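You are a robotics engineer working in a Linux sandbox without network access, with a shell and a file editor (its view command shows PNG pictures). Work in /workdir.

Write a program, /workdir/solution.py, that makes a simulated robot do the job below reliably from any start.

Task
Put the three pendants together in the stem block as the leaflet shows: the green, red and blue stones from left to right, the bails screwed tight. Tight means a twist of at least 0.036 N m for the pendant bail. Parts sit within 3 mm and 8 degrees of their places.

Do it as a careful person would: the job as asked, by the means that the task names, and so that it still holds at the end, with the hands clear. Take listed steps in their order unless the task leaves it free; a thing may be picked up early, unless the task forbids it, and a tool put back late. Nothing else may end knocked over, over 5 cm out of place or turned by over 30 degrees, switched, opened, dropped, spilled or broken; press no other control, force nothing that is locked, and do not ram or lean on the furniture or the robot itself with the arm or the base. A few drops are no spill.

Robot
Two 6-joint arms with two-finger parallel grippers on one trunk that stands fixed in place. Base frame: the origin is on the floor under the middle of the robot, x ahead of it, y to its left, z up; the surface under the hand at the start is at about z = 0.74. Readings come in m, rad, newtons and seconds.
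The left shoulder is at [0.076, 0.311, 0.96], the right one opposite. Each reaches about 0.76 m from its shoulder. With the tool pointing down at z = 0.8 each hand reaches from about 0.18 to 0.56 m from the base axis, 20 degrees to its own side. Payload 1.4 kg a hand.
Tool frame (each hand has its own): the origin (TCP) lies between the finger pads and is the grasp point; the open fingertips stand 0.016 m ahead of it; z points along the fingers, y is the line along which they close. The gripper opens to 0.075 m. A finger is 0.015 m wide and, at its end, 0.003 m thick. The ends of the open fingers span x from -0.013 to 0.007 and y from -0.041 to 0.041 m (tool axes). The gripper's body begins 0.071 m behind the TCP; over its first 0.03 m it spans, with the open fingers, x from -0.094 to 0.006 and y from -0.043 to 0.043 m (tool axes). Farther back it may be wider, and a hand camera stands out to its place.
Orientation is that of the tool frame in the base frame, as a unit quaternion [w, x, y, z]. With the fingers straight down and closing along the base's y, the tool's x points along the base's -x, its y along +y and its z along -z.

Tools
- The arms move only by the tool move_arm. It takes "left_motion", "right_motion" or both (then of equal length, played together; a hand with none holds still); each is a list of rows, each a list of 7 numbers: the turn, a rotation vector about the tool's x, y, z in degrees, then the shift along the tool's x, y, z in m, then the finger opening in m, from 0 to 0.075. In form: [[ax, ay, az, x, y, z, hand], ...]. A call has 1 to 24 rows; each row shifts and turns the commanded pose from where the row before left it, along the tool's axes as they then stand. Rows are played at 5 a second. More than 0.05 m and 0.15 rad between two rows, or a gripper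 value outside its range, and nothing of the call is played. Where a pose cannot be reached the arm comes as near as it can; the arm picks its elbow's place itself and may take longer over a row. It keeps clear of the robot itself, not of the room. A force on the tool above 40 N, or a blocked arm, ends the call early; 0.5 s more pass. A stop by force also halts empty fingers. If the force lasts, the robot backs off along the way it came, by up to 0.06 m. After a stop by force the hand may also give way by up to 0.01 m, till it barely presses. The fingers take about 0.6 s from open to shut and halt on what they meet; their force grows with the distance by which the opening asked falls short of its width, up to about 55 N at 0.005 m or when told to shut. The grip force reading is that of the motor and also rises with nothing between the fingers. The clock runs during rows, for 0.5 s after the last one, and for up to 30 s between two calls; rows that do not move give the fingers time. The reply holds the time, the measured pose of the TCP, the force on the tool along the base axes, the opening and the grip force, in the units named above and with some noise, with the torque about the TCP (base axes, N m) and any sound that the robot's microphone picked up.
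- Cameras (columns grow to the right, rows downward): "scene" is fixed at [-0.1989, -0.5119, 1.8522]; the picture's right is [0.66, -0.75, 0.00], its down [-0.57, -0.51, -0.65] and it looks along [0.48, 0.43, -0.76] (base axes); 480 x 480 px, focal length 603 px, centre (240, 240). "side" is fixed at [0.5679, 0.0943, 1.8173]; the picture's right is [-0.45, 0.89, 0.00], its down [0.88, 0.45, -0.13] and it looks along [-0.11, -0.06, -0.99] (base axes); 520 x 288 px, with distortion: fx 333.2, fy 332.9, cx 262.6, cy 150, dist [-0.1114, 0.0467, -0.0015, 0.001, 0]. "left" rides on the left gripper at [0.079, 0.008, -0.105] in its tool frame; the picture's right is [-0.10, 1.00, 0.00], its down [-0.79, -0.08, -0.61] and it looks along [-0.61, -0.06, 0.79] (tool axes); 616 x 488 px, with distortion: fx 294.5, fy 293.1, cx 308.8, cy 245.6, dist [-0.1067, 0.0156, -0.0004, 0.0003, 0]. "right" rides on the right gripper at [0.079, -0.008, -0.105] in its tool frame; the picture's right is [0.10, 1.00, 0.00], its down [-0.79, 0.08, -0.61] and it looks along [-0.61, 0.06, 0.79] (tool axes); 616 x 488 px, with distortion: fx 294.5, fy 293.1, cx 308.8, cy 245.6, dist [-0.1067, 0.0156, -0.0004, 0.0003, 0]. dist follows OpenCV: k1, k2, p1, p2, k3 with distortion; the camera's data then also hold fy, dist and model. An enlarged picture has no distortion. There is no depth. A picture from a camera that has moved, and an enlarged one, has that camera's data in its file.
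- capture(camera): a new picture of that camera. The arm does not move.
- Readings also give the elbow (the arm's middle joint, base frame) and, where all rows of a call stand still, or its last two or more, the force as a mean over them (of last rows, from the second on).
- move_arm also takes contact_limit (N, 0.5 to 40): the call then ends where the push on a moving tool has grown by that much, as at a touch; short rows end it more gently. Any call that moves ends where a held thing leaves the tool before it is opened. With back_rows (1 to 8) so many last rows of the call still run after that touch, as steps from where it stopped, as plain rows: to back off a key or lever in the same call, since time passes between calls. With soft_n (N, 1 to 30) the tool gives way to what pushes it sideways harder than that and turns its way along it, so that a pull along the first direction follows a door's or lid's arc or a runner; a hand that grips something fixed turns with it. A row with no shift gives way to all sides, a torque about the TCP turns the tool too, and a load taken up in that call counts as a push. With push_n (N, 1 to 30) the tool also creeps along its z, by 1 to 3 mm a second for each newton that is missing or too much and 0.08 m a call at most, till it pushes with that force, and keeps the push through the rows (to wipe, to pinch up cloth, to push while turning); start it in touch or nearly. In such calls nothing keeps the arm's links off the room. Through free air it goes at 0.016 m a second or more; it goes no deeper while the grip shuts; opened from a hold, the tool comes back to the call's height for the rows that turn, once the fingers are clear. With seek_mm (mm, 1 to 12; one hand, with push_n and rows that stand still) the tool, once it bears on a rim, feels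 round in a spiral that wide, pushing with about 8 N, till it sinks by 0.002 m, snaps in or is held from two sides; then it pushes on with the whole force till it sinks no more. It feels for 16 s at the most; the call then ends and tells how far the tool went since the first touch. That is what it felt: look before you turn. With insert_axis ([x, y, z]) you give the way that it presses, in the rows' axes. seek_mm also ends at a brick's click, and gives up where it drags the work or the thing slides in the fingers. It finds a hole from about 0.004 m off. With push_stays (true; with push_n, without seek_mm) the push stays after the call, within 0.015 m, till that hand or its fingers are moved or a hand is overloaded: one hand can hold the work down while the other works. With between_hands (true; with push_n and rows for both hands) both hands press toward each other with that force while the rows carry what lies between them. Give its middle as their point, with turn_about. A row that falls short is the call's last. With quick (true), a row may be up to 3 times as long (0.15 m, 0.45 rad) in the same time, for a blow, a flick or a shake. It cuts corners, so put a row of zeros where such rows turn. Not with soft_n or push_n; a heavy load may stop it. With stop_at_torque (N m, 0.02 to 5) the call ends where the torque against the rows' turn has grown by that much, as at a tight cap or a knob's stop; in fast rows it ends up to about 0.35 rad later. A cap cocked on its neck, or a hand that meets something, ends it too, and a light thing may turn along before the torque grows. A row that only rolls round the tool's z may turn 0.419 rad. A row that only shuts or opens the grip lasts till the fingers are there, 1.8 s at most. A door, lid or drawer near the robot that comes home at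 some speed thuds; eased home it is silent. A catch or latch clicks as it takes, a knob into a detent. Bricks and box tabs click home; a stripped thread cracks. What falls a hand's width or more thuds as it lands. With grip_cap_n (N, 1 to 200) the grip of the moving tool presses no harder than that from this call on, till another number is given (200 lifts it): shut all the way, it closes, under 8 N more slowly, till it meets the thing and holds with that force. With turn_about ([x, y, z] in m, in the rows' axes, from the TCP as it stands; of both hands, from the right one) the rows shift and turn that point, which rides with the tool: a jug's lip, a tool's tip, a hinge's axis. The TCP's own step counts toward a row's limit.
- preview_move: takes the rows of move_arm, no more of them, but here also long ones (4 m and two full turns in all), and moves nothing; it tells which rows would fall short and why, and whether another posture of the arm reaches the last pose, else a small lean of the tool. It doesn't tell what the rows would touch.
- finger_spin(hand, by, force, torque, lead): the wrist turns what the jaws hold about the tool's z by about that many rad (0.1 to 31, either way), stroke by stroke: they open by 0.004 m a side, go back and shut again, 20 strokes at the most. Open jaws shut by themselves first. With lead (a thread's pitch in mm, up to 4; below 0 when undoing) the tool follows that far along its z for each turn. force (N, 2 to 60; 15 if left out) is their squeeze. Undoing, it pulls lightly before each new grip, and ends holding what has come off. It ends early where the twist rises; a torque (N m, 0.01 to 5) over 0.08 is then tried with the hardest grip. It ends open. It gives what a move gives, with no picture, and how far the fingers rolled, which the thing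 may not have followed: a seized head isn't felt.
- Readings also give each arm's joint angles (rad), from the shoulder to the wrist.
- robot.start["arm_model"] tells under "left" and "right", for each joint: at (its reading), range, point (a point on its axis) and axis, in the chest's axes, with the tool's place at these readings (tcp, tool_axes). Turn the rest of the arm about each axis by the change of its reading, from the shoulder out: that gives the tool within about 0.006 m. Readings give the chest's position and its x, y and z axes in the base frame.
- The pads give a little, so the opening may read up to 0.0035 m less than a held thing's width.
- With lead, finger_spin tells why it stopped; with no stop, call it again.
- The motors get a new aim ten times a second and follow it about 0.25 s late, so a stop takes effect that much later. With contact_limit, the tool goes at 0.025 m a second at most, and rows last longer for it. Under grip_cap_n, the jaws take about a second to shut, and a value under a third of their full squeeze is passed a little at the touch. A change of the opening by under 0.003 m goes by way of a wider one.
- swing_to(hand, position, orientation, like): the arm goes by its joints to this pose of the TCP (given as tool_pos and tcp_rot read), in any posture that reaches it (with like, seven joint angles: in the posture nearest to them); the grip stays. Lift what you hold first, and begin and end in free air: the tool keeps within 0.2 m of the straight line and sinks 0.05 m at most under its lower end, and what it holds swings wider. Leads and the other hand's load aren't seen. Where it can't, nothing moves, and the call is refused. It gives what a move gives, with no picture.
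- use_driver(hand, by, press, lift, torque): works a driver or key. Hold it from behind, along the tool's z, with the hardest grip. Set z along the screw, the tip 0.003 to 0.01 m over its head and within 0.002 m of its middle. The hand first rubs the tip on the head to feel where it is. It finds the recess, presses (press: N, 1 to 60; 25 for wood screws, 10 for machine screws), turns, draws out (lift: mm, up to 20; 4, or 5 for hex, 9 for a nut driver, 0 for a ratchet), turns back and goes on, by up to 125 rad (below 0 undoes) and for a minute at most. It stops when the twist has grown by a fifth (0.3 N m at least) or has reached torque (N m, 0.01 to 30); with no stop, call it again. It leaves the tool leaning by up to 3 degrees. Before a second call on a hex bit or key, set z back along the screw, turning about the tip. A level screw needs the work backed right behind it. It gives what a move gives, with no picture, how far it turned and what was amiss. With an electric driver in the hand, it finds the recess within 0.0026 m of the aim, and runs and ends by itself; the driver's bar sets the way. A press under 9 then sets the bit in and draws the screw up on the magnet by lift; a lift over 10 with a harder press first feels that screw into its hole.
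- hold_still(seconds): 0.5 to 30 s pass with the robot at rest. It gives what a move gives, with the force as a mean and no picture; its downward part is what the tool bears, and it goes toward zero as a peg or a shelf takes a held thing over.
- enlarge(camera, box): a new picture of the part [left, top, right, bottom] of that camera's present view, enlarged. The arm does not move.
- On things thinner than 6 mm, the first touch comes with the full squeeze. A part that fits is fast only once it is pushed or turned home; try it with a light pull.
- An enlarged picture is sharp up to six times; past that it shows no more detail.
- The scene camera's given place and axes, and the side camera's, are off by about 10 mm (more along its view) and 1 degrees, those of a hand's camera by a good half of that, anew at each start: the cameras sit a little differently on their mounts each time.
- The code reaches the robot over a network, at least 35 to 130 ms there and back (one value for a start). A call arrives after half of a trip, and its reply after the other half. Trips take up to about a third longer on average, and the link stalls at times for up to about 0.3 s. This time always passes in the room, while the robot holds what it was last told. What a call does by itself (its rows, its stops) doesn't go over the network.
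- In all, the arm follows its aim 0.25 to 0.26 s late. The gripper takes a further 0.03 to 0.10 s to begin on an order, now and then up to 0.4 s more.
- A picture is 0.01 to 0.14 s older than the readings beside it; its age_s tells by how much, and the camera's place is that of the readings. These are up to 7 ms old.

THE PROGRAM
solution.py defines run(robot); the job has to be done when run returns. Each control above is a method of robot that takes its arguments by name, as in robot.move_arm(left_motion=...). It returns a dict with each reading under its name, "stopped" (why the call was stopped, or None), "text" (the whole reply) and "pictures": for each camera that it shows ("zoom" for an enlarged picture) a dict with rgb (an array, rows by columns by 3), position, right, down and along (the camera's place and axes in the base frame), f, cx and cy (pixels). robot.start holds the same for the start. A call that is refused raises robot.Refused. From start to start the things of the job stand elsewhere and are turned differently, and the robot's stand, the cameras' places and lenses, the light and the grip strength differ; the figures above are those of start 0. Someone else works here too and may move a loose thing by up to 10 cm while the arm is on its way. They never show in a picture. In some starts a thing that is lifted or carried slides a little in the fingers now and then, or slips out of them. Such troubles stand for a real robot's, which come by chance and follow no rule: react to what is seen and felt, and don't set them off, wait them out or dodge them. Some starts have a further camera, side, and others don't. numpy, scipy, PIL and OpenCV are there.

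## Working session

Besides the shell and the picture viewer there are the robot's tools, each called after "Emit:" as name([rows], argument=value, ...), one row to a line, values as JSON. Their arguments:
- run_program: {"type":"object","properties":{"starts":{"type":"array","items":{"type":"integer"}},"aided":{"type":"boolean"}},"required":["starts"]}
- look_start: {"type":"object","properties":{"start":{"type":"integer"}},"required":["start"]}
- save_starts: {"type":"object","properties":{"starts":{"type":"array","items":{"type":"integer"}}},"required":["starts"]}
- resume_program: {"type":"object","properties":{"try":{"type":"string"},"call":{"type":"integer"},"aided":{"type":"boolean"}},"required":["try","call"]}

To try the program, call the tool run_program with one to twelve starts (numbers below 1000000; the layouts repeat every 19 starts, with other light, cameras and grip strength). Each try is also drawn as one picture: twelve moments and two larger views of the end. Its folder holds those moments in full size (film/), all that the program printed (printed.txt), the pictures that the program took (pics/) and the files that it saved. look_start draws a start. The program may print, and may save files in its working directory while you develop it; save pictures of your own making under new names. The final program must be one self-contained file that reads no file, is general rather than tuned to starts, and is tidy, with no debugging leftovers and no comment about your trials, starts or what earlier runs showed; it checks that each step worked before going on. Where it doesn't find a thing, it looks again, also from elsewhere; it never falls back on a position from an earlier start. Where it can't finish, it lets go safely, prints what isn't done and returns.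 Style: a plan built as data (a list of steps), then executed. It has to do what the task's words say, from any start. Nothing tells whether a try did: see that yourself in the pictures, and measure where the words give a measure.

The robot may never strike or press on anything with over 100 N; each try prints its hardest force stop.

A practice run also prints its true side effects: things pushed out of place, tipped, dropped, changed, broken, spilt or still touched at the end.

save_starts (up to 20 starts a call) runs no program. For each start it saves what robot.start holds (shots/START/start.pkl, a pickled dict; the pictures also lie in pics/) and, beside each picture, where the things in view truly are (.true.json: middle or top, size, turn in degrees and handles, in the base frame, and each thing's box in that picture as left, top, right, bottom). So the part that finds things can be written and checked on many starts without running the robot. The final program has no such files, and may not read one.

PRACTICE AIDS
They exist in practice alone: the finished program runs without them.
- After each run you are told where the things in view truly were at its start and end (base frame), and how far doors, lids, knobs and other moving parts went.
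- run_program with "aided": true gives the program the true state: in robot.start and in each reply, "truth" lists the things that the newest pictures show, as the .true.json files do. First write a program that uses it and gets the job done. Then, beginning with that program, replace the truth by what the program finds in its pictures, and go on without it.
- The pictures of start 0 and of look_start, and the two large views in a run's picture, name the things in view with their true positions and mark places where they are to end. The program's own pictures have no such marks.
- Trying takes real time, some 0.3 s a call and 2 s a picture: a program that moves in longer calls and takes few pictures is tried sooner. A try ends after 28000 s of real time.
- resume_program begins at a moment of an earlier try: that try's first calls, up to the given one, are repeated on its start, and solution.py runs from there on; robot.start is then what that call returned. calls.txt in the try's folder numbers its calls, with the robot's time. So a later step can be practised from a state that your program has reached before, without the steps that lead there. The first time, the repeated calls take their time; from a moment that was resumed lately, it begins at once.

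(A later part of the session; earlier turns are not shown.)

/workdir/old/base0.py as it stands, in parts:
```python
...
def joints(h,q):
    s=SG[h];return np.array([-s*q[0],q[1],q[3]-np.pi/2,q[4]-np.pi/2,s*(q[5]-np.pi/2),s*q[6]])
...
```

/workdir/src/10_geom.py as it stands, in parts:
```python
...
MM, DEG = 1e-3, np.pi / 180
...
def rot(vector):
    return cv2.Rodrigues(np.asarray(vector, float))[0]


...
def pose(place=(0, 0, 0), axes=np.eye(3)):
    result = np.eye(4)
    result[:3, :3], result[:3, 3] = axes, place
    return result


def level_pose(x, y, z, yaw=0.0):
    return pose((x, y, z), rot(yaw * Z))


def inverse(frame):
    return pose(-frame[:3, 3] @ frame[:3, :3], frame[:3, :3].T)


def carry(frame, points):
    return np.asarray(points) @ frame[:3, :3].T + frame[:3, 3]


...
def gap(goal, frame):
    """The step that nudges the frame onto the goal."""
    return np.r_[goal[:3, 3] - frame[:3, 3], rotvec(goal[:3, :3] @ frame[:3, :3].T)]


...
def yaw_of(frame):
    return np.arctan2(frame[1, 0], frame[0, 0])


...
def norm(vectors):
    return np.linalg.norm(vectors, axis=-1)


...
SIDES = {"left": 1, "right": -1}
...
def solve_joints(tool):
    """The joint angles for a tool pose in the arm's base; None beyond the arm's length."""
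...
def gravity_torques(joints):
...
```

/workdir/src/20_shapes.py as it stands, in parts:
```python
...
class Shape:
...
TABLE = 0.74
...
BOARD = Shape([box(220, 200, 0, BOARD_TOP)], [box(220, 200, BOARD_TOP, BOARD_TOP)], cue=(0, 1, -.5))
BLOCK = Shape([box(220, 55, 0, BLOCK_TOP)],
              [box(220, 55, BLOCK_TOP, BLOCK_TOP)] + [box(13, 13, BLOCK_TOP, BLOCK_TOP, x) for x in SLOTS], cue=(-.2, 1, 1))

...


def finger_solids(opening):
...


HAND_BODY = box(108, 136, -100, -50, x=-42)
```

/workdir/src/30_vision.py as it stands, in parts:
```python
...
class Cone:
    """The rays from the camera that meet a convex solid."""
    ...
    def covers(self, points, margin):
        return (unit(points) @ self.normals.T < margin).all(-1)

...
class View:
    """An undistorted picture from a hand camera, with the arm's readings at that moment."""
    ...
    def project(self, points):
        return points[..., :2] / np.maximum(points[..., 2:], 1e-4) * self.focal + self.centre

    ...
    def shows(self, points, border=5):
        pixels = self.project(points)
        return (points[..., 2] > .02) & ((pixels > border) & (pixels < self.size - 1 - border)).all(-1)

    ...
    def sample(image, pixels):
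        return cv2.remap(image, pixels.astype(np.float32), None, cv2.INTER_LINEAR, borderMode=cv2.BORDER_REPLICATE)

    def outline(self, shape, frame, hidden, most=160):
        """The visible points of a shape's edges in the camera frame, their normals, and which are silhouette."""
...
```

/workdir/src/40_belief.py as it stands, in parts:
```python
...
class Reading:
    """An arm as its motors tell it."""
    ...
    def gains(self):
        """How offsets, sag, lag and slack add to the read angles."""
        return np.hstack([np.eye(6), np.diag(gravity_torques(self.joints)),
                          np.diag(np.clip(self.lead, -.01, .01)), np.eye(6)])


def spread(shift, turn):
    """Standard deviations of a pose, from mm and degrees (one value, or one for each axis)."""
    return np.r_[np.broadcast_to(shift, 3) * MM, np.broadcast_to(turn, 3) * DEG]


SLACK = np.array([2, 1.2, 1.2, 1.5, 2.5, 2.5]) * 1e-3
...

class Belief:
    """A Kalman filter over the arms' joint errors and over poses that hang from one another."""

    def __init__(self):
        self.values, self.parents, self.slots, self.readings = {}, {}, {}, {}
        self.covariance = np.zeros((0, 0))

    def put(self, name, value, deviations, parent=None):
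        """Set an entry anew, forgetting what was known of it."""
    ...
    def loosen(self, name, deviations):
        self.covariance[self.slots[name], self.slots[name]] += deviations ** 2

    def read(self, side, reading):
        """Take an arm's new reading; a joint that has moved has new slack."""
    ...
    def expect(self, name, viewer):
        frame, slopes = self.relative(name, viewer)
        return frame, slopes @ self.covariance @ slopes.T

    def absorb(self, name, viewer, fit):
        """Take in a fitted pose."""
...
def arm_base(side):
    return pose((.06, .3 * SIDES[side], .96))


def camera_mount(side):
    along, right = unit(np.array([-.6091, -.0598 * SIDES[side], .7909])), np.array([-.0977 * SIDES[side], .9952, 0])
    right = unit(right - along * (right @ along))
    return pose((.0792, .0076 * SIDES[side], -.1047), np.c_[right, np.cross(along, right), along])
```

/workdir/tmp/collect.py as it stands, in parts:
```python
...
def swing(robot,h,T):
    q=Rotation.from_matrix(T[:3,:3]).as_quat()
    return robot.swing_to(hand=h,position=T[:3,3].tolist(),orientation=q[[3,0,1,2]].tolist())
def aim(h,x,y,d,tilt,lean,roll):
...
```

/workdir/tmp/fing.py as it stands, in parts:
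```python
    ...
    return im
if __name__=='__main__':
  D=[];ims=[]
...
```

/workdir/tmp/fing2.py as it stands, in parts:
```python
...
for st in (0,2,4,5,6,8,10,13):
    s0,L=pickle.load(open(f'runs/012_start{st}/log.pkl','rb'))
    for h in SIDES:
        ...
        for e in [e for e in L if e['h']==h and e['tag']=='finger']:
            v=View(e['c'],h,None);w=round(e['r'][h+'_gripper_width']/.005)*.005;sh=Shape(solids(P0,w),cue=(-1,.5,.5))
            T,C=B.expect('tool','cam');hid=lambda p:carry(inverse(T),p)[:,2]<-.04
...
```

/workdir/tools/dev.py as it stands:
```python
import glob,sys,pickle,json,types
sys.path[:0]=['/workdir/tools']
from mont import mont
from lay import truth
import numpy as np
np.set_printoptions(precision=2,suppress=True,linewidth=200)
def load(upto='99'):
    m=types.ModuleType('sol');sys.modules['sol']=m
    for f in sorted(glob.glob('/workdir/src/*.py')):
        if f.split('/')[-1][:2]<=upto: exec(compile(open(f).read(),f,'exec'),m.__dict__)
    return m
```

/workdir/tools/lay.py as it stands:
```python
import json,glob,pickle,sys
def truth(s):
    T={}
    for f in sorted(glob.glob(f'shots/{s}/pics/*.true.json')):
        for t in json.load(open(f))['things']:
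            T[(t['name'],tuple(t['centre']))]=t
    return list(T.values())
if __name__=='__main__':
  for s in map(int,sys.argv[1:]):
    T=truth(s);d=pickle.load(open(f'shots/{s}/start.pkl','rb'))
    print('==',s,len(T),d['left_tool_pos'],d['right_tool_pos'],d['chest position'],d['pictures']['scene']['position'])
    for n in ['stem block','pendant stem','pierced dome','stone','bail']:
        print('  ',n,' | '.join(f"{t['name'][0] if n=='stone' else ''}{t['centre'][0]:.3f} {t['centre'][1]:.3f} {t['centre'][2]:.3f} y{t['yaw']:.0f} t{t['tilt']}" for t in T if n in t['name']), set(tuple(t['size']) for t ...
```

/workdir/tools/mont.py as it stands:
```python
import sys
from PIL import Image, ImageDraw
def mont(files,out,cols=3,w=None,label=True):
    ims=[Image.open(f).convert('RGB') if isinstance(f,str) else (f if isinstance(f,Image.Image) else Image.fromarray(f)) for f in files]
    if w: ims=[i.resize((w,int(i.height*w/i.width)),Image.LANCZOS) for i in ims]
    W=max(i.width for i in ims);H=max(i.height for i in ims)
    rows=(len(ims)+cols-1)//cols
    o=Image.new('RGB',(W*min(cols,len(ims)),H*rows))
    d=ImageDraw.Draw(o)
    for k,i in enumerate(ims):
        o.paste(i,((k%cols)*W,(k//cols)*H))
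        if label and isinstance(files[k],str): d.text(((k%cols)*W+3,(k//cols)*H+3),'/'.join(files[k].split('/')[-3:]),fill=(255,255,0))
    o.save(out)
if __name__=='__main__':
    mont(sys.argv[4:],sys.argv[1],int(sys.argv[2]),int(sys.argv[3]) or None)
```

View /workdir/tmp/m.png

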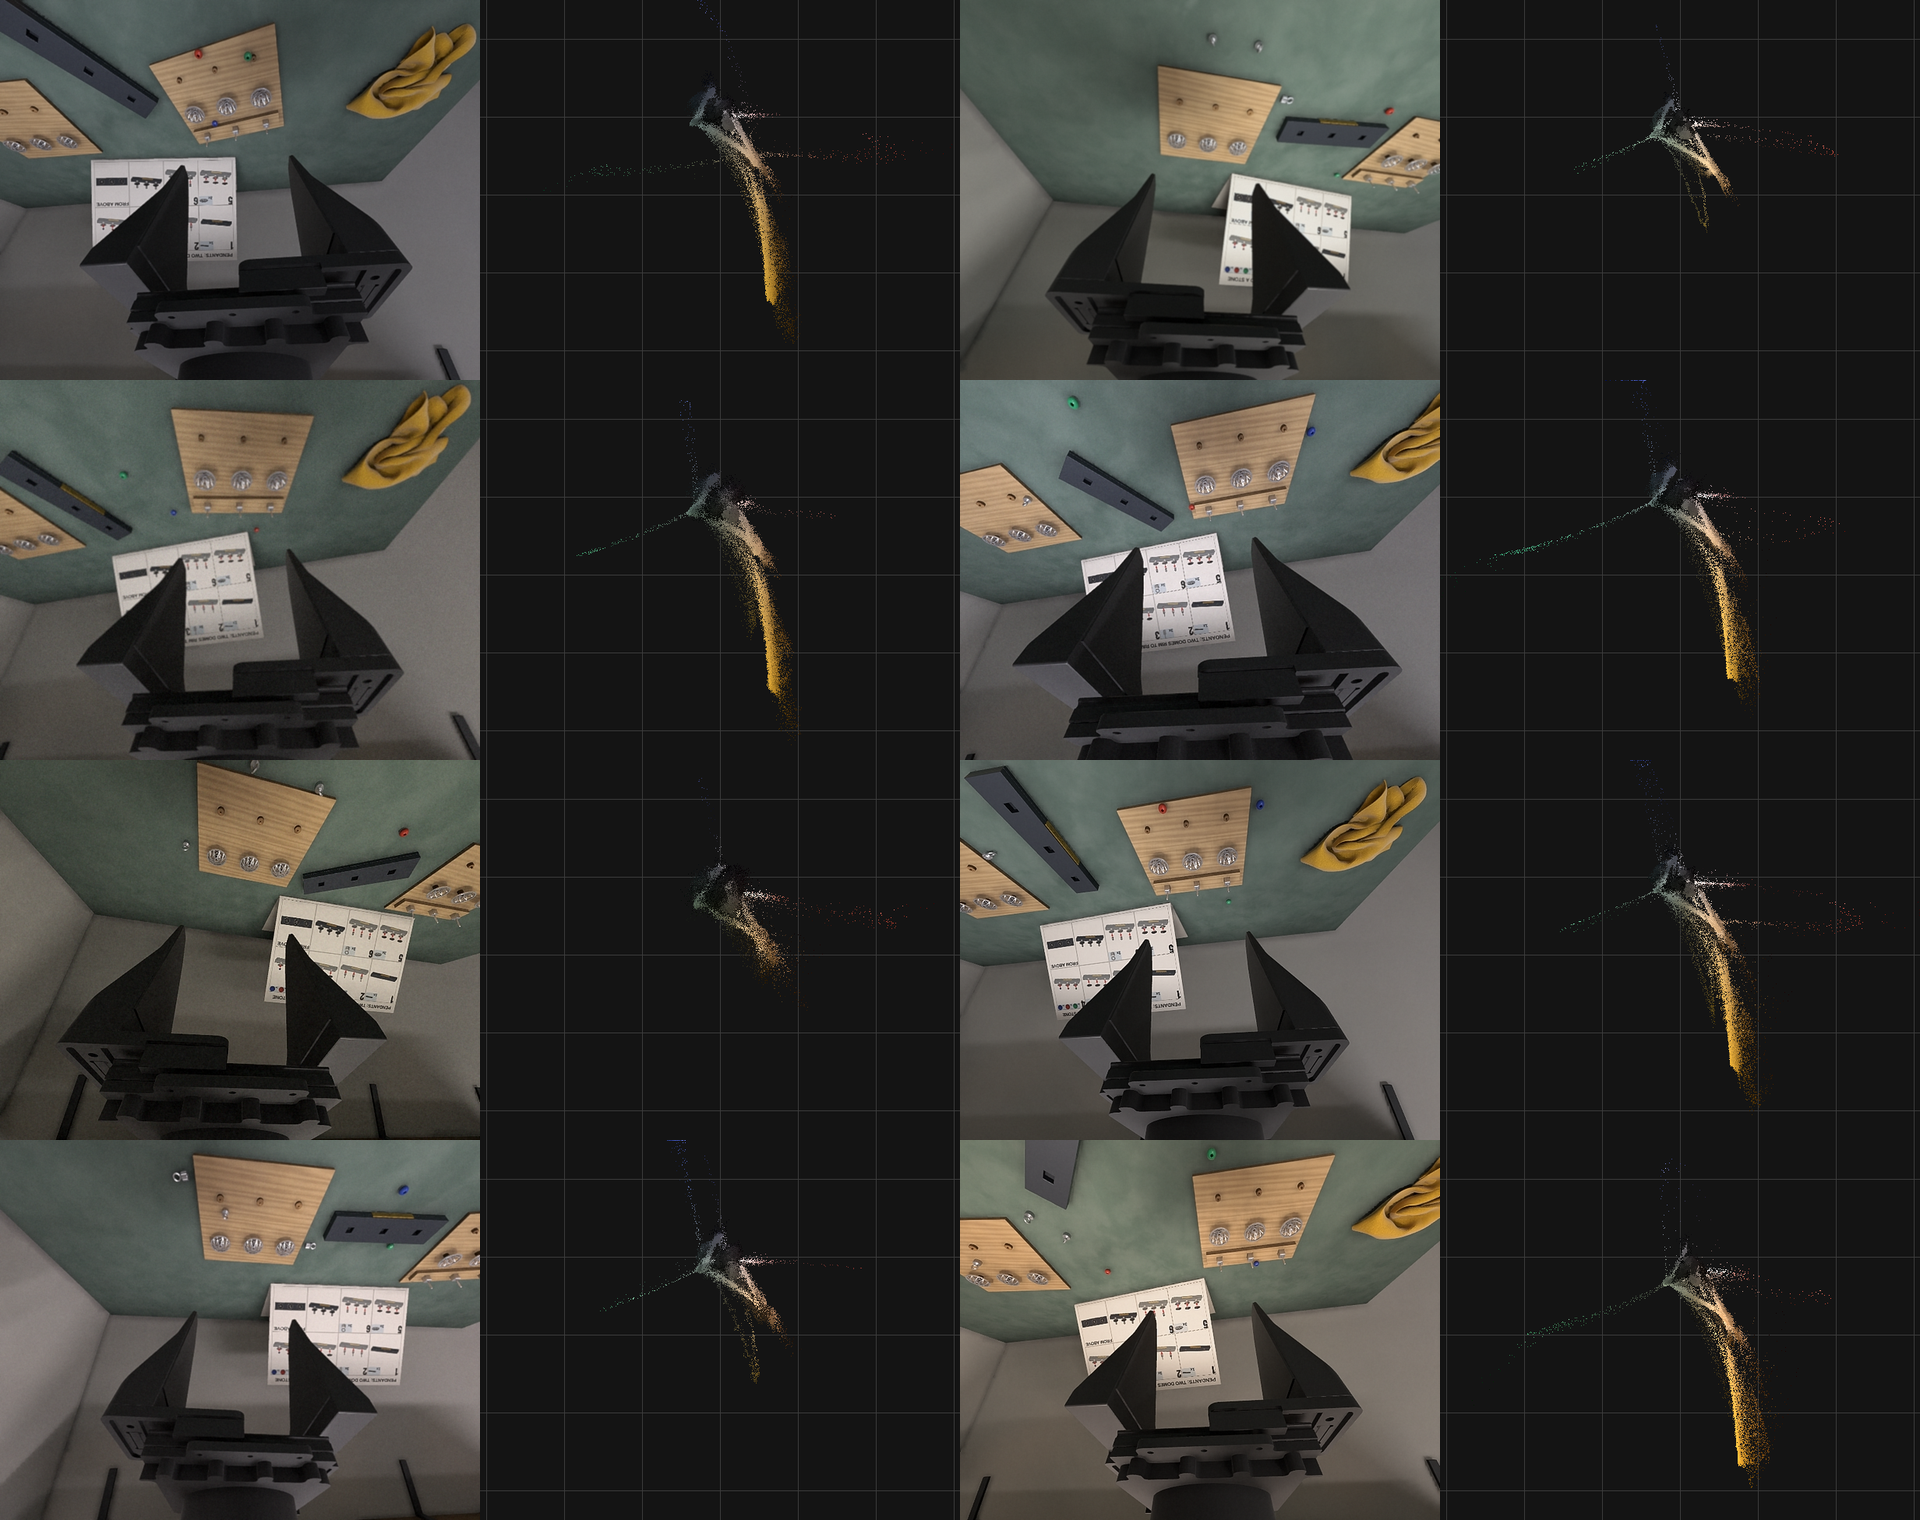

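```bash
cd /workdir && python - <<'EOF'
s=open('src/20_shapes.py').read()
i=s.index('FINGER = dict');j=s.index('HAND_BODY')
s=s[:i]+'''FINGER = [MM * np.array([(6.2, 0, 15.5), (-4.2, 0, 15.5), (6.2, 0, 1.7), (-16.6, 0, 1.8), (-.7, 2.9, -50),
                         (-62.5, 2.95, -50), (6.6, 2, 16.2), (6.6, 3, 15.1), (6.9, 7.6, -11.8)]),
          MM * np.array([(6.9, 7.6, -11.8), (7.2, 23.4, -50), (4.8, 4.9, -50), (-50, 23.4, -50)])]


def finger_solids(opening):
    return [(piece + opening / 2 * Y) * (1, sign, 1) for sign in (1, -1) for piece in FINGER]


'''+s[j:]
open('src/20_shapes.py','w').write(s)
EOF
cat > src/50_scene.py <<'EOF'

GRID_STEP = 2 * MM
GRID = np.stack(np.meshgrid(np.arange(.17, .8, GRID_STEP), np.arange(-.62, .62, GRID_STEP), indexing="ij"), -1)
WOOD_TINT, GREY_TINT = np.array([.7, -.47]), np.array([.2, .33])


class Scene(Belief):
    """The belief about the arms and the things, and how pictures bear on it."""

    def __init__(self):
        super().__init__()
        self.shapes = {}
        self.doubt_arms()

    def doubt_arms(self):
        """Give the arms' errors their full uncertainty, keeping the present estimates."""
        for side in SIDES:
            parent = None
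            for link, value, deviations in (("base", arm_base(side), spread((3, 3, 5), (.5, .8, .1))),
                                            ("joints", JOINT_ERRORS, JOINT_SPREAD),
                                            ("tool", np.eye(4), spread(.7, .1)),
                                            ("camera", camera_mount(side), spread(6, .45))):
                self.put((side, link), self.values.get((side, link), value), deviations, parent)
                parent = side, link

    def add(self, name, shape, frame, deviations, parent=None):
        self.shapes[name] = shape
        self.put(name, frame, deviations, parent)

    def camera(self, view):
        """Go to the moment of a view; gives the name of its camera."""
        if self.readings.get(view.side) is not view.reading:
            self.read(view.side, view.reading)
        return view.side, "camera"

    def hider(self, view, others=()):
        """A test for points in the camera frame that lie behind the hand or the other things."""
        world = inverse(self.frame(self.camera(view)))
        tool = inverse(self.values[view.side, "camera"])
        hand = [Cone(carry(tool, solid)) for solid in finger_solids(view.reading.opening) + [HAND_BODY]]
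        frames = {name: world @ self.frame(name) for name in others}
        things = [Cone(carry(frame, solid)) for name, frame in frames.items() if view.shows(frame[:3, 3], -200)
                  for solid in self.shapes[name].solids]

        def hidden(points):
            covered = np.any([cone.covers(points, .004 + 2 / view.focal) for cone in hand], 0)
            for cone in things:
                covered |= cone.covers(points, 2 / view.focal) & (norm(points) > cone.distance)
            return covered
        return hidden

    def see(self, view, name, least=.55):
        """Fit a thing in a view and take the result in; tells whether it was there."""
        camera = self.camera(view)
        others = [other for other, shape in self.shapes.items() if other != name and shape not in (BOARD, BLOCK)]
        fit = view.fit(self.shapes[name], *self.expect(name, camera), self.hider(view, others))
        self.last_fit = fit
        if fit is None or fit.support < least or fit.surprise > 5:
            return False
        self.absorb(name, camera, fit)
        return True

    def see_fingers(self, view):
        """Find how the camera sits on the hand from the fingers' outline."""
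        names = (view.side, "tool"), self.camera(view)
        frame, covariance = self.expect(*names)
        fit = view.fit(Shape(finger_solids(view.reading.opening), cue=(-1, .5, .5)), frame, covariance,
                       lambda points: carry(inverse(frame), points)[:, 2] < -.035)
        self.last_fit = fit
        if fit is None or fit.support < .65:
            return False
        self.absorb(*names, fit)
        return True

    def top_view(self, view, height):
        """A view's tones on the grid at some height, relative to the table's, and where it shows the grid."""
        eye = self.frame(self.camera(view))
        points = carry(inverse(eye), np.dstack([GRID, np.full(GRID.shape[:2], height)]))
        shown = view.shows(points) & (norm(points) < 2 * (eye[2, 3] - height))
        shown[shown] = ~self.hider(view)(points[shown])
        tones = view.sample(cv2.GaussianBlur(view.tones, None, 1), view.project(points))
        seen = tones[shown]
        greenness = -seen[:, 1]
        return tones - np.median(seen[greenness > np.percentile(greenness, 85) - .15], 0), shown

    def find_slab(self, views, tint, length, width, allowed=True):
        """The level pose of the rectangle (mm) that best matches a tint in the views, and how well."""
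        votes, counts = np.zeros((2, *GRID.shape[:2]), np.float32)
        for view in views:
            tones, shown = self.top_view(view, TABLE + .01)
            votes += shown * np.where((norm(tones[..., 1:] - tint) < .5 * norm(tint)) & (tones[..., 0] < .9), 1, -1)
            counts += shown
        best = -np.inf, None
        window = GRID[:161, :161] - GRID[80, 80]
        for yaw in np.arange(-180, 0, 5) * DEG:
            beyond = (np.abs(window @ rot(yaw * Z)[:2, :2]) - np.array([length, width]) * MM / 2).max(-1)
            inner, outer = beyond < 0, (beyond > .005) & (beyond < .025)
            match = cv2.filter2D(votes / np.maximum(counts, 1), -1, inner / inner.sum() - .5 * outer / outer.sum(),
                                 borderType=cv2.BORDER_CONSTANT) * allowed
            if match.max() > best[0]:
                best = match.max(), level_pose(*GRID.reshape(-1, 2)[match.argmax()], TABLE, yaw)
        return best[::-1]

EOF
cat > tmp/surv.py <<'EOF'
import sys;sys.path.insert(0,'tools')
from dev import *
S=load('50');globals().update({k:v for k,v in S.__dict__.items() if not k.startswith('__')})
def draw(v,items,k=2):
    im=cv2.resize(v.rgb.astype(np.uint8),None,fx=k,fy=k,interpolation=cv2.INTER_CUBIC)
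    for pts,col in items:
        for u in v.project(pts): cv2.circle(im,tuple(np.round(((u+.5)*k-.5)*16).astype(int).tolist()),16,col,-1,cv2.LINE_AA,4)
    return im
def mkview(e):
    h=e['h'];c=e['c'];cam=pose(c['position'],Rotation.from_matrix(np.c_[c['right'],c['down'],c['along']]).as_matrix())
    a=solve_joints(inverse(arm_base(h))@cam@inverse(camera_mount(h)))
    T=e['T'] if 'T' in e else pose(e['p'],e['R'])
    v=View(c,h,Reading(a,solve_joints(inverse(arm_base(h))@T)-a,e['r'][h+'_gripper_width']));v.tag=e['tag'];return v
def survey(st,use=range(11),verbose=True):
    s0,L=pickle.load(open(f'runs/012_start{st}/log.pkl','rb'))
    sc=Scene();F=[mkview(e) for e in L if e['tag']=='finger' and e['r'][e['h']+'_gripper_width']>.07]
    W=[mkview(e) for e in L if e['tag'] in [f'wide{k}' for k in use]]
    def rep(ok): f=sc.last_fit;return '  --  ' if f is None else f"{f.support*100:3.0f}{'/' if ok else '!'}{f.surprise:.1f}"
    out=[rep(sc.see_fingers(v)) for v in F]
    for h in SIDES:
        V=[v for v in W if v.side==h]
        T,q=sc.find_slab(V[:1],WOOD_TINT,220,200,GRID[...,1]*SIDES[h]>.08);sc.add(h+' board',BOARD,T,spread((25,25,0),(0,0,8)))
        out+=['\n',h,f'{q:.2f}']+[rep(sc.see(v,h+' board')) for v in V]
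    T,q=sc.find_slab(W,GREY_TINT,220,58);sc.add('block',BLOCK,T,spread((5,5,0),(0,0,3)));out+=[f'\nblock {q:.2f}']
    sc.doubt_arms()
    for n in sc.shapes: sc.put(n,sc.values[n],spread((25,25,0),(0,0,8)))
    for v in F: sc.see_fingers(v)
    for h in SIDES:
        r=[[rep(sc.see(v,n)) for n in (h+' board','block',[k for k in SIDES if k!=h][0]+' board')] for v in W if v.side==h]
        for k in range(3): out+=['\n  ']+[x[k] for x in r]
    if verbose: print('==',st,*out)
    return sc,L,W
if __name__=='__main__':
  for st in map(int,sys.argv[1:]):
    t=time.time();sc,L,W=survey(st)
    T=truth(st);b=[t for t in T if 'block' in t['name']][0]
    print(' ',[(n,(sc.values[n][:2,3]*1e3).round(0).tolist(),round(yaw_of(sc.values[n])/DEG,1)) for n in sc.shapes],b['centre'],b['yaw'],round(time.time()-t,1))
    for h in SIDES: print(' ',(sc.values[h,'joints'][:12]*1e3).round(0),sc.values[h,'joints'][12:18],gap(sc.values[h,'base'],arm_base(h))*1e3,sc.values[h,'tool'][:3,3]*1e3)
EOF
python tmp/surv.py 2 5 13
```

```text
== 2  74/2.6  78/1.9 
 left 1.27 100/1.0  96/1.0  80/1.5  98/1.1  98/1.5 100/1.0  99/1.3  99/0.7  97/1.2 100/1.3  93/0.6 
 right 1.02 100/4.7  98/2.5  79/3.0  98/2.2  21!0.9  92!5.3  91/4.2  99/2.2  99!5.6 100/2.4  98/3.3 
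block 0.82 
   100/0.1  96/1.0  79/1.2  99/0.7  96/0.6 100/1.3  94/0.9  99/0.7  99/1.5 100/1.2  90/0.4 
    78/0.6   --    87/1.6  80/1.6  77/1.1  83/1.2  83/0.3  80/0.8  77/0.7  70/1.6  79/0.7 
    97/1.9   --    90/1.4  77/1.1  98/1.9  95/2.7  89/2.0  94/1.1 100/0.4   --    91/1.6 
   100/1.7  98/2.1  78/1.2  98/2.5  32!1.7  91!6.0  91/4.0  99/2.4  99/5.0 100/2.3  98/1.7 
    81/0.5   --    90/1.4  74/1.2   9!0.9  80!6.7  81/1.4  77/0.6  80/0.7  72/1.3  78/2.0 
    96/0.7   --    86/0.8  60/2.5  25!0.6  61!5.9   --    93/0.7  98/2.0   --    86/1.3
  [('left board', [521.0, 252.0], np.float64(-92.8)), ('right board', [490.0, -268.0], np.float64(-91.2)), ('block', [472.0, -6.0], np.float64(-87.1))] [0.493, 0.011, 0.75] -84.0 4.9
  [-51.  11.  -0.  30.   7. -46.   0.   1.  -0.   6.  16.  -0.] [-0.42 -0.09  0.04  0.06 -0.13 -0.02] [ -1.98   2.7   -0.03  -5.02 -18.65  -0.14] [-1.1  -0.36  0.84]
  [-54. -10.   6. 148.  34.  34.   0.   0.   2.  15.   8.   0.] [-0.59 -0.26 -0.41  0.45 -0.07 -0.  ] [ 3.64 -2.16 -0.77  1.82 10.77 -0.17] [-0.91 -0.42  0.97]
== 5  83/3.0  72/1.7 
 left 1.21  98/2.4  96/0.9  99/1.1  98/1.0  98/1.1 100/1.1   --    98/1.3  99/1.6  97/1.0  89/0.9 
 right 1.26 100/1.2 100/1.1  91/1.5 100/0.9  99/1.1  99/0.9  99/1.1  99/0.5  98/0.6  76/0.8  99/0.7 
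block 1.20 
    98/0.1  96/0.9  97/0.8  97/0.9  98/0.6 100/1.2   --    98/0.3  99/1.1  96/0.9  93/0.8 
    73/0.6  73/1.3  75/1.0  68/1.4  79/1.7  88/0.8  79/1.7  75/0.3  79/1.1  80/0.8  81/1.2 
    97/0.6   --    98/0.5  94/0.8  98/1.2  98/1.5  98/1.3 100/1.0 100/0.9 100/0.9  99/1.2 
    99/0.7 100/1.3  94/1.7 100/0.6  99/0.6  99/0.7  99/1.3 100/0.4  98/1.3  76/1.3  99/0.9 
    80/0.6   --    92/1.0  79/1.5  79/1.0  74/0.5  77/1.1  76/1.2  80/1.0   --    85/0.5 
    96/0.3   --    93/2.4  95/0.5  95/1.1  93/1.6   --    97/0.3 100/0.4   --    94/0.5
  [('left board', [516.0, 386.0], np.float64(-88.4)), ('right board', [535.0, -137.0], np.float64(-87.2)), ('block', [532.0, 143.0], np.float64(-141.2))] [0.539, 0.128, 0.75] 37.0 5.0
  [ 17.  10.   5.  59.  32. -39.   0.   1.  -0.   8.  12.   0.] [-0.48 -0.1  -0.    0.04 -0.12 -0.13] [  1.79  -1.98  -1.91   5.2  -19.98   0.06] [-0.94 -0.67  0.09]
  [ 32.   9. -14. -23. -19.  10.   0.   1.   1.   3.   9.  -0.] [-0.44 -0.01  0.16  0.07 -0.14 -0.07] [ -1.63   1.23   3.82  -0.13 -14.8    0.04] [-0.6  -0.3   0.42]
== 13  74/1.5  69/1.1 
 left 1.22  98/0.7  98/0.5  87/0.7  97/0.6  96/0.6 100/0.8   --    98/0.5  97/1.3  97/1.4  97/0.5 
 right 1.25  99/0.7 100/1.0  83/2.0  99/0.7 100/1.3  99/1.4  99/1.1  99/0.5 100/0.6 100/0.6 100/0.4 
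block 1.16 
    98/0.1  97/0.7  88/1.1  97/0.7  96/1.2 100/0.8   --    98/0.8  97/1.6  97/2.7 100/1.0 
    99/1.6   --    93/2.9  94/1.6 100/3.0  89/1.6  65/1.5  74/2.5  88/2.4   --    92/1.4 
    95/1.6   --    98/0.5  97/0.7  98/1.7  92/1.2 100!5.2  99/2.1  99/0.9  95/2.6  99/1.8 
    99/0.7 100/1.1  82/1.3  99/0.7 100/1.0  99/1.3  99/1.2  99/0.5 100/1.1 100/0.6 100/0.6 
    83/1.0   --     --    88/1.2  86/0.8  83/0.6  83/0.9  76/1.0  81/0.5   --    93/1.3 
    97/0.6   --    94/1.7  91/0.4  84/1.5  86/2.4   --    97/0.8 100/0.9   --    79/0.9
  [('left board', [542.0, 392.0], np.float64(-91.7)), ('right board', [535.0, -193.0], np.float64(-98.2)), ('block', [354.0, 121.0], np.float64(-47.0))] [0.352, 0.121, 0.75] -47.0 4.4
  [-11.  26. -43.  16.  18.  -7.   0.   0.   3.  -0.   4.  -0.] [-0.59 -0.01  0.09 -0.06 -0.16  0.09] [  0.07   2.71   1.66  -5.54 -13.73  -0.02] [-0.32 -0.7  -0.12]
  [  1.   0.  22. -17.   3.  13.   0.   1.  -2.   9.  11.   0.] [-0.52 -0.08  0.09  0.05 -0.14 -0.06] [ -0.44  -2.84   3.5    1.76 -13.76   0.03] [-0.69 -0.06  0.61]
```

```bash
cd /workdir && cat > tmp/poses.py <<'EOF'
import sys;sys.path.insert(0,'tmp')
from surv import *
S.SLACK*=6;S.JOINT_SPREAD[-6:]*=6
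D={}
for st in (0,2,4,5,6,8,10,13):
    sc,L,W=survey(st,verbose=st==2);M=[]
    for i,v in enumerate(W):
        for n in sc.shapes:
            if sc.see(v,n): M.append((i,n,sc.last_fit.frame,sc.last_fit.information,sc.last_fit.pull))
    D[st]=dict(values=sc.values,M=M,R=[(v.side,v.reading.joints,v.reading.lead) for v in W])
    if st==2:
        for v in W[11:]:
            for n in sc.shapes: sc.see(v,n)
            print(v.tag,v.reading.joints,(v.reading.lead*1e3).round(0),gravity_torques(v.reading.joints)[3:],(v.reading.gains()@sc.values['right','joints']*1e3).round(0))
pickle.dump(D,open('tmp/poses.pkl','wb'))
EOF
python tmp/poses.py
```

```text
== 2  74/2.6  78/1.9 
 left 1.27 100/1.0  96/0.9  80/1.1  99/0.4  96/0.8 100/0.4  99/1.4  98/0.3  97/0.9 100/0.6  92/0.7 
 right 1.02 100/4.7  98/2.2  80/1.6  98/0.5 100/3.3  99/2.7  92/1.9  99/1.1 100/1.6 100/0.8 100/1.7 
block 1.00 
   100/0.1  96/0.7  80/0.9  99/0.2  96/0.4 100/0.4  99/1.5  98/0.2  98/0.5 100/0.6  93/0.1 
    78/0.6   --    89/1.7  79/1.6  76/1.1  83/1.3  86/1.0  83/0.9  78/0.6  67/2.0  78/0.6 
    96/1.8   --    90/1.5  78/1.6  97/2.1  95/2.0  93/4.1  94/1.4 100/0.7   --    94/1.8 
   100/1.4  98/1.4  78/1.3  99/0.8 100/2.7  99/2.4  91/1.4  99/1.2 100/1.7 100/0.6 100/1.6 
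    81/0.5   --    90/1.5  73/0.8  84/1.1  78/1.1  82/1.0  78/0.3  80/0.8  69/1.7  78/0.6 
    96/0.7   --    86/0.6  67/2.0  94/0.7  81/1.2   --    94/0.9  98/1.6   --    93/1.2
wide0 [ 0.04  0.02  0.   -0.47 -0.   -0.  ] [0. 9. 1. 3. 4. 5.] [ 0.83  0.   -0.  ] [-42.   1.  17. 149.  30.  33.]
wide1 [ 0.33  0.66 -0.44 -0.27 -0.46 -1.52] [  1.  14. -20.   9. -11.  -2.] [ 0.09  0.31 -0.  ] [-51.   2.  17. 143.  32.  41.]
wide2 [-0.29  0.2   0.41 -0.93  0.58  1.6 ] [ -6. -12.   1.  -9.   5.   4.] [ 0.56 -0.37 -0.  ] [-38.   6.  14. 147.  29.  35.]
wide3 [ 0.13  0.64 -0.16 -0.49  0.01  0.01] [  2.  20. -29.  21.  -8.  -5.] [ 0.02 -0.01 -0.  ] [-46.  -1.  10. 148.  27.  31.]
wide4 [ 0.59  0.01  0.16 -0.69 -0.01 -0.01] [  3.  -5.   9. -10.  12.  11.] [ 0.94  0.01 -0.  ] [-46.  -7. -14. 145.  24.  37.]
wide5 [ 0.18  0.53 -0.02 -0.7   0.44 -0.64] [ -3.  10. -32.  16.   8.  -7.] [ 0.34 -0.3   0.  ] [-43.  10.  27. 152.  22.  37.]
wide6 [ 0.89  0.43  0.12 -0.78 -0.36  0.7 ] [  2. -26.  20. -19.  -3.  13.] [0.41 0.24 0.  ] [-54.   6.   8. 139.  30.  46.]
wide7 [ 0.01  0.03  0.16 -0.36 -0.01  0.01] [ -7.  -9. -12.   8.   8. -10.] [0.31 0.01 0.  ] [-36.   7.  13. 143.  29.  31.]
wide8 [ 0.73  0.17  0.04 -0.42 -0.01 -0.02] [  1.  11. -14.   6.   8.  21.] [0.4  0.01 0.  ] [-47.  -3.  29. 147.  29.  35.]
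wide9 [-0.    0.24  0.15 -1.   -0.    0.01] [ 0.  9. -8. -4.  1. -8.] [1.09 0.   0.  ] [-46.   1.  19. 147.  35.  38.]
wide10 [ 0.45  0.22  0.29 -1.2  -0.01 -0.01] [ -1. -13.   3.  -2.   7.  13.] [1.21 0.   0.  ] [-49.  12.  15. 151.  32.  41.]
```

```bash
cd /workdir && cat > tmp/p2.py <<'EOF'
import sys;sys.path.insert(0,'tmp')
from surv import *
S.SLACK*=[2,2,10,3,1,1];S.JOINT_SPREAD[-6:]=S.SLACK
sc,L,W=survey(2,verbose=False)
for e in L:
    if e['h']=='right' and e['tag'][-1] in '48':
        v=mkview(e);sc.loosen(('right','joints'),np.r_[np.zeros(18),S.SLACK]);ok=[sc.see(v,n) for n in sc.shapes]
        print(v.tag,e['c']['age_s'],ok,(v.reading.joints*1e3).round(0),(v.reading.gains()@sc.values['right','joints']*1e3).round(0))
s0,L=pickle.load(open('runs/005_start2/log.pkl','rb'));prev=np.zeros(6)
for e in L:
    if e['k']=='pic' and e['h']=='right' and 'dist' in e['c']:
        c=e['c'];K=np.array([[c['f'],0,c['cx']-.5],[0,c['fy'],c['cy']-.5],[0,0,1]]);K2=K.copy();K2[1,1]=K[0,0]
        e['c']=dict(c,rgb=cv2.undistort(c['rgb'],K,c['dist'],None,K2));v=mkview(e);ok=[int(sc.see(v,n)) for n in sc.shapes]
        print(ok,v.reading.joints[:4],(v.reading.joints-prev)[:4],(v.reading.lead*1e3).round(0)[:4],(v.reading.gains()@sc.values['right','joints']*1e3).round(0));prev=v.reading.joints
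EOF
python tmp/p2.py
```

```text
wide4 0.044 [True, True, True] [ 585.    8.  164. -690.  -12.  -11.] [-59.  -9. -30. 166.  33.  34.]
tile4 0.048 [False, True, True] [ 586.    8.  166. -692.  -12.  -11.] [-59.  -7. -23. 163.  34.  34.]
tile4 0.028 [True, True, True] [ 586.    9.  162. -692.  -11.  -11.] [-56.  -5. -12. 164.  31.  33.]
tile4 0.031 [True, False, True] [ 586.    8.  157. -692.  -11.  -10.] [-58.  -5.  -5. 165.  32.  31.]
wide8 0.022 [True, True, True] [ 728.  166.   41. -420.   -8.  -21.] [-59. -11.  21. 162.  36.  32.]
tile8 0.026 [False, True, False] [ 728.  166.   41. -420.   -8.  -20.] [-60. -10.  19. 163.  36.  33.]
tile8 0.039 [False, True, False] [ 728.  166.   41. -420.   -8.  -19.] [-59.  -9.  19. 164.  37.  33.]
tile8 0.043 [False, False, False] [ 728.  166.   41. -420.   -8.  -19.] [-60.  -9.  19. 164.  37.  33.]
[1, 1, 1] [ 0.16  0.19  0.42 -0.44] [ 0.16  0.19  0.42 -0.44] [  5.  14. -19.   9.] [-63. -10.   5. 162.  33.  32.]
[1, 1, 1] [ 0.17  0.2   0.41 -0.44] [ 0.    0.01 -0.01  0.  ] [  2.   6. -14.   8.] [-63.  -9.   3. 166.  33.  31.]
[1, 1, 1] [ 0.17  0.2   0.41 -0.44] [ 0.  0. -0.  0.] [  0.   5. -13.   7.] [-62.  -8.  -0. 169.  34.  30.]
[1, 1, 1] [ 0.17  0.2   0.41 -0.44] [ 0.  0. -0. -0.] [ -1.   5. -12.   8.] [-63.  -7.  -2. 171.  35.  30.]
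[1, 1, 1] [ 0.6   0.58 -0.06 -0.66] [ 0.43  0.38 -0.47 -0.22] [  4.  18. -25.  10.] [-68.  -9.  13. 167.  32.  33.]
[1, 1, 1] [ 0.08  0.47 -0.   -1.05] [-0.52 -0.12  0.06 -0.39] [ -3.  11. -11.  -8.] [-59. -11.  12. 173.  38.  34.]
[0, 1, 1] [ 0.61  0.59 -0.03 -0.62] [ 0.52  0.12 -0.03  0.43] [  2.  12. -14.  14.] [-67.  -9.  10. 166.  38.  36.]
[1, 1, 1] [ 0.76  0.59 -0.23 -0.67] [ 0.15  0.   -0.2  -0.05] [  1. -10. -27.   1.] [-64.  -5.  16. 167.  42.  34.]
[0, 1, 0] [ 0.25  0.93 -0.58 -0.33] [-0.51  0.34 -0.35  0.34] [ -3.  22. -42. 214.] [-62.  -8.  37. 166.  41.  36.]
[0, 1, 1] [ 0.6   0.42  0.11 -0.73] [ 0.36 -0.51  0.69 -0.4 ] [  3. -15.  12.  -5.] [-66.  -7.  13. 168.  39.  35.]
[0, 0, 0] [ 0.55  1.03 -0.83 -0.54] [-0.05  0.61 -0.93  0.19] [ -8.  45. -54.  44.] [-59.  -8.   9. 168.  35.  34.]
[0, 1, 1] [ 0.62  0.37  0.23 -0.82] [ 0.06 -0.66  1.05 -0.28] [  5. -22.  20. -22.] [-65. -12. -20. 174.  35.  32.]
[1, 1, 1] [ 0.14  0.66 -0.11 -0.74] [-0.48  0.29 -0.33  0.08] [ -4.  17. -28.  21.] [-60. -10.  13. 168.  33.  36.]
[0, 1, 1] [ 0.02  0.71 -0.22 -0.6 ] [-0.12  0.06 -0.12  0.14] [ -7.  17. -20.  11.] [-60. -11.  14. 164.  37.  35.]
[0, 1, 1] [ 0.09  0.9  -0.61 -0.33] [ 0.08  0.19 -0.38  0.27] [  3. -15.   8.  91.] [-61. -11.  20. 170.  36.  30.]
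[0, 1, 1] [ 0.32  0.46 -0.03 -0.58] [ 0.23 -0.44  0.57 -0.24] [  3.  -8.  12. -13.] [-67. -11. -38. 168.  34.  35.]
[1, 1, 1] [ 0.47  0.84 -0.59 -0.4 ] [ 0.14  0.38 -0.56  0.17] [  5.  12. -18.   5.] [-68. -13.  19. 174.  34.  39.]
[0, 1, 1] [ 0.92  0.62 -0.09 -0.7 ] [ 0.46 -0.22  0.5  -0.29] [  4.  16. -20.  16.] [-64.  -8.  13. 167.  38.  38.]
[1, 1, 1] [ 0.21  0.43 -0.08 -0.47] [-0.71 -0.19  0.01  0.22] [  3.  21. -26.  18.] [-61.  -9.   4. 168.  34.  32.]
[1, 1, 1] [ 0.59  0.54 -0.14 -0.6 ] [ 0.38  0.11 -0.06 -0.12] [  3.  11. -11.  -7.] [-68.  -9.   9. 172.  37.  33.]
[0, 1, 1] [ 0.18  0.26  0.36 -0.84] [-0.41 -0.28  0.5  -0.25] [ -0. -11.  11. -14.] [-63.  -4.   3. 173.  39.  34.]
[0, 1, 1] [ 0.53  0.33  0.25 -0.83] [ 0.34  0.07 -0.12  0.01] [  5.  18. -24.  15.] [-69.  -9.   4. 174.  42.  35.]
[0, 1, 1] [ 0.45  0.48 -0.02 -0.56] [-0.08  0.15 -0.27  0.28] [-5.  8. -5.  3.] [-62.  -9.   4. 170.  35.  34.]
[1, 1, 1] [ 0.42  0.73 -0.41 -0.29] [-0.03  0.25 -0.39  0.27] [ -2.  13. -20.  43.] [-63. -10.  10. 167.  32.  35.]
[1, 1, 1] [-0.04  0.76 -0.41 -0.36] [-0.46  0.03  0.   -0.08] [ -3.  14. -22.  20.] [-63. -12.  10. 174.  35.  35.]
[0, 1, 1] [ 0.53  0.53 -0.07 -0.54] [ 0.57 -0.23  0.35 -0.18] [ 5. 16. -1. 12.] [-69.  -9.   4. 170.  39.  36.]
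[0, 1, 1] [ 0.31  0.5   0.   -0.66] [-0.22 -0.03  0.07 -0.12] [ -5.  -3. -17.   5.] [-63.  -8.   6. 173.  38.  35.]
[1, 1, 1] [ 0.29  0.51  0.1  -1.22] [-0.02  0.01  0.1  -0.56] [ 6.  0.  5. -8.] [-70.  -8.   5. 180.  40.  36.]
[0, 1, 1] [ 0.55  0.7  -0.58 -0.24] [ 0.26  0.19 -0.68  0.98] [  6.  27. -35.  81.] [-69. -10.   9. 168.  39.  36.]
[1, 1, 1] [ 0.7   0.17  0.26 -0.98] [ 0.15 -0.53  0.84 -0.74] [ 7. -9. -2.  2.] [-69.  -6.   5. 179.  40.  33.]
[0, 0, 0] [ 0.39  0.96 -0.84 -0.34] [-0.3   0.79 -1.1   0.64] [ -4.  44. -50. 168.] [-63. -12.   4. 174.  39.  34.]
[0, 1, 1] [ 0.43  0.66 -0.3  -0.35] [ 0.04 -0.3   0.54 -0.01] [  3. -15.  -1.  -4.] [-68.  -7.   9. 167.  39.  33.]
```

```bash
cd /workdir && sed -i 's/("tool", np.eye(4), spread(.7, .1))/("tool", np.eye(4), spread((4,.01,4), .5))/' src/50_scene.py && cat > tmp/p3.py <<'EOF'
import sys;sys.path.insert(0,'tmp')
from surv import *
A=[]
for st in (0,2,4,5,6,8,10,13):
    sc,L,W=survey(st,verbose=False)
    for h in SIDES:
        if (st,h)==(2,'right'): continue
        sl=[]
        for v in W:
            if v.side==h:
                for n in sc.shapes: sc.see(v,n)
                sl.append(sc.values[h,'joints'][18:]*1e3)
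        A.append(np.r_[gap(sc.values[h,'tool'],np.eye(4))*1e3,gap(sc.values[h,'base'],arm_base(h))[2:5]*1e3*[1,SIDES[h],1],sc.values[h,'joints'][7:11]*1e3,sc.values[h,'joints'][12:18],np.std(sl,0)])
        print(st,h[0],A[-1].round(1))
print(np.mean(A,0));print(np.std(A,0))
EOF
python tmp/p3.py
```

```text
0 l [ -1.3  -0.    1.2  -1.7   1.6   6.2  -1.5  -0.6 -23.    0.9   0.2   8.3  15.9  -0.5  -0.2  -0.    0.1  -0.1  -0.1   0.7   0.3   0.3   0.5   0.3   0.5]
0 r [  0.6   0.   -1.3  -0.8   3.    1.3   1.9  -4.3 -15.1   0.9   0.6   6.7  12.4  -0.6  -0.1   0.1   0.2  -0.2  -0.1   0.7   0.2   0.3   0.5   0.5   0.7]
2 l [ -1.1  -0.    1.6  -0.7   1.8   9.5   0.5  -4.8 -18.6   0.6   0.4   6.2  17.1  -0.4  -0.1   0.    0.   -0.1  -0.    1.1   0.3   0.3   0.4   0.4   0.5]
4 l [ -1.1  -0.    0.   -2.1   2.3   5.3   0.8  -3.3 -17.9   0.7  -0.7   6.8  10.1  -0.5  -0.2   0.    0.   -0.2   0.    0.8   0.2   0.3   0.6   0.4   0.6]
4 r [ -0.4   0.    1.2   0.6   2.4  -8.3   5.1   0.1 -20.2   0.   -1.2   6.1   9.8  -0.5   0.1   0.1  -0.1  -0.1  -0.    1.1   0.3   0.2   0.7   0.7   0.4]
5 l [ -1.1  -0.    0.3  -2.3   2.8  13.9  -1.9   5.2 -20.1   0.7   0.3   7.   12.4  -0.5  -0.1  -0.    0.   -0.1  -0.1   1.    0.2   0.3   0.6   0.5   0.7]
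5 r [ -0.6  -0.    1.   -0.5   1.8   4.2   4.    0.2 -15.8   0.8   1.9   2.5   9.1  -0.4  -0.    0.2   0.1  -0.2  -0.1   0.9   0.2   0.2   0.3   0.8   0.8]
6 l [ -1.1  -0.    0.7   0.2   4.9   6.    0.2   2.9 -18.8   0.9   0.8   4.9   9.4  -0.5  -0.1   0.1   0.1  -0.2  -0.    0.6   0.4   0.2   0.5   0.4   0.5]
6 r [ -0.7   0.    0.9   0.1   1.5  -9.7   3.8   3.1 -14.4   0.7   0.2   4.4  10.7  -0.5  -0.    0.1   0.   -0.1  -0.1   0.8   0.2   0.2   0.5   0.4   0.7]
8 l [ -0.6  -0.    1.1  -2.3   2.5   7.9   0.8  -1.5 -10.3   0.8   0.2   5.7  13.3  -0.5  -0.1   0.1   0.   -0.1   0.    1.    0.3   0.4   0.7   0.3   0.8]
8 r [ -1.    0.    0.5  -0.5   0.5 -11.3   3.9  -2.4 -11.7   1.   -0.5   5.6   9.5  -0.5  -0.2  -0.   -0.   -0.1  -0.    0.8   0.4   0.3   0.9   0.5   1. ]
10 l [ -0.8  -0.    0.9  -0.5   0.9   9.7   4.9  -5.1 -13.3   0.7   1.6   2.6  10.8  -0.5  -0.    0.   -0.1  -0.1  -0.1   0.9   0.2   0.2   0.4   0.5   0.8]
10 r [-0.8  0.  -0.6 -0.4  0.7 -8.4  2.9  0.8 -7.9  0.6 -0.2  5.2 12.2 -0.5 -0.1 -0.  -0.  -0.1 -0.   0.8  0.2  0.2  0.5  0.5  0.9]
13 l [ -0.4  -0.   -0.5  -2.    4.7   9.8   0.4  -3.3 -15.8   0.3   3.5  -1.    3.5  -0.7  -0.    0.1  -0.1  -0.2   0.    1.2   0.6   0.4   0.8   0.7   1.4]
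13 r [ -0.8   0.    1.1   0.5   1.1  -0.9   3.5  -1.8 -15.1   1.   -0.3   7.1  12.6  -0.5  -0.1   0.1   0.1  -0.1  -0.1   1.    0.2   0.3   0.5   0.5   0.8]
[ -0.75  -0.     0.54  -0.82   2.16   2.35   1.96  -0.99 -15.88   0.7    0.45   5.2   11.25  -0.51  -0.08   0.06   0.03  -0.14  -0.04   0.9    0.28   0.27   0.56   0.5    0.74]
[0.44 0.   0.78 0.98 1.26 7.9  2.16 2.97 3.92 0.24 1.14 2.27 3.06 0.06 0.07 0.06 0.07 0.04 0.05 0.17 0.1  0.06 0.15 0.14 0.24]
```

```bash
cd /workdir && python - <<'EOF'
s=open('src/20_shapes.py').read()
i=s.index('FINGER = [');j=s.index('def finger_solids')
s=s[:i]+'''FINGER = [MM * np.array([(5.5, 0, 16), (-4.9, 0, 16), (5.5, 0, 2.2), (-17.3, 0, 2.3), (-1.5, 2.9, -49.5),
                         (-63.2, 2.95, -49.4), (5.9, 2, 16.7), (5.9, 3, 15.6), (6.1, 7.6, -11.3)]),
          MM * np.array([(6.1, 7.6, -11.3), (6.3, 23.4, -49.5), (4, 4.9, -49.5), (-50, 23.4, -49.5)])]


'''+s[j:]
open('src/20_shapes.py','w').write(s)
s=open('src/40_belief.py').read()
i=s.index('SLACK =');j=s.index('class Belief')
s=s[:i]+'''SLACK = np.array([1.6, .8, 1.0, 1.3, 1.5, 2.0]) * 1e-3
JOINT_ERRORS = np.r_[np.zeros(6), 0, .0007, .0005, .005, .011, 0, -.5, -.08, 0, 0, -.15, -.05, np.zeros(6)]
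JOINT_SPREAD = np.r_[np.full(6, .05), 0, .001, .002, .005, .006, .01, np.full(6, .1), SLACK]


'''+s[j:]
open('src/40_belief.py','w').write(s)
s=open('src/50_scene.py').read()
s=s.replace('spread((4,.01,4), .5)','spread(.5, .15)').replace('("base", arm_base(side), spread((3, 3, 5), (.5, .8, .1)))','("base", arm_base(side), spread((3, 3, 4), (.4, 1, .1)))')
open('src/50_scene.py','w').write(s)
EOF
P=runs/006_start9/pics; python tools/mont.py tmp/m.png 3 0 $P/011_zoom.png $P/017_zoom.png $P/027_zoom.png $P/035_zoom.png $P/043_zoom.png $P/055_zoom.png
```

```text
(no output)
```

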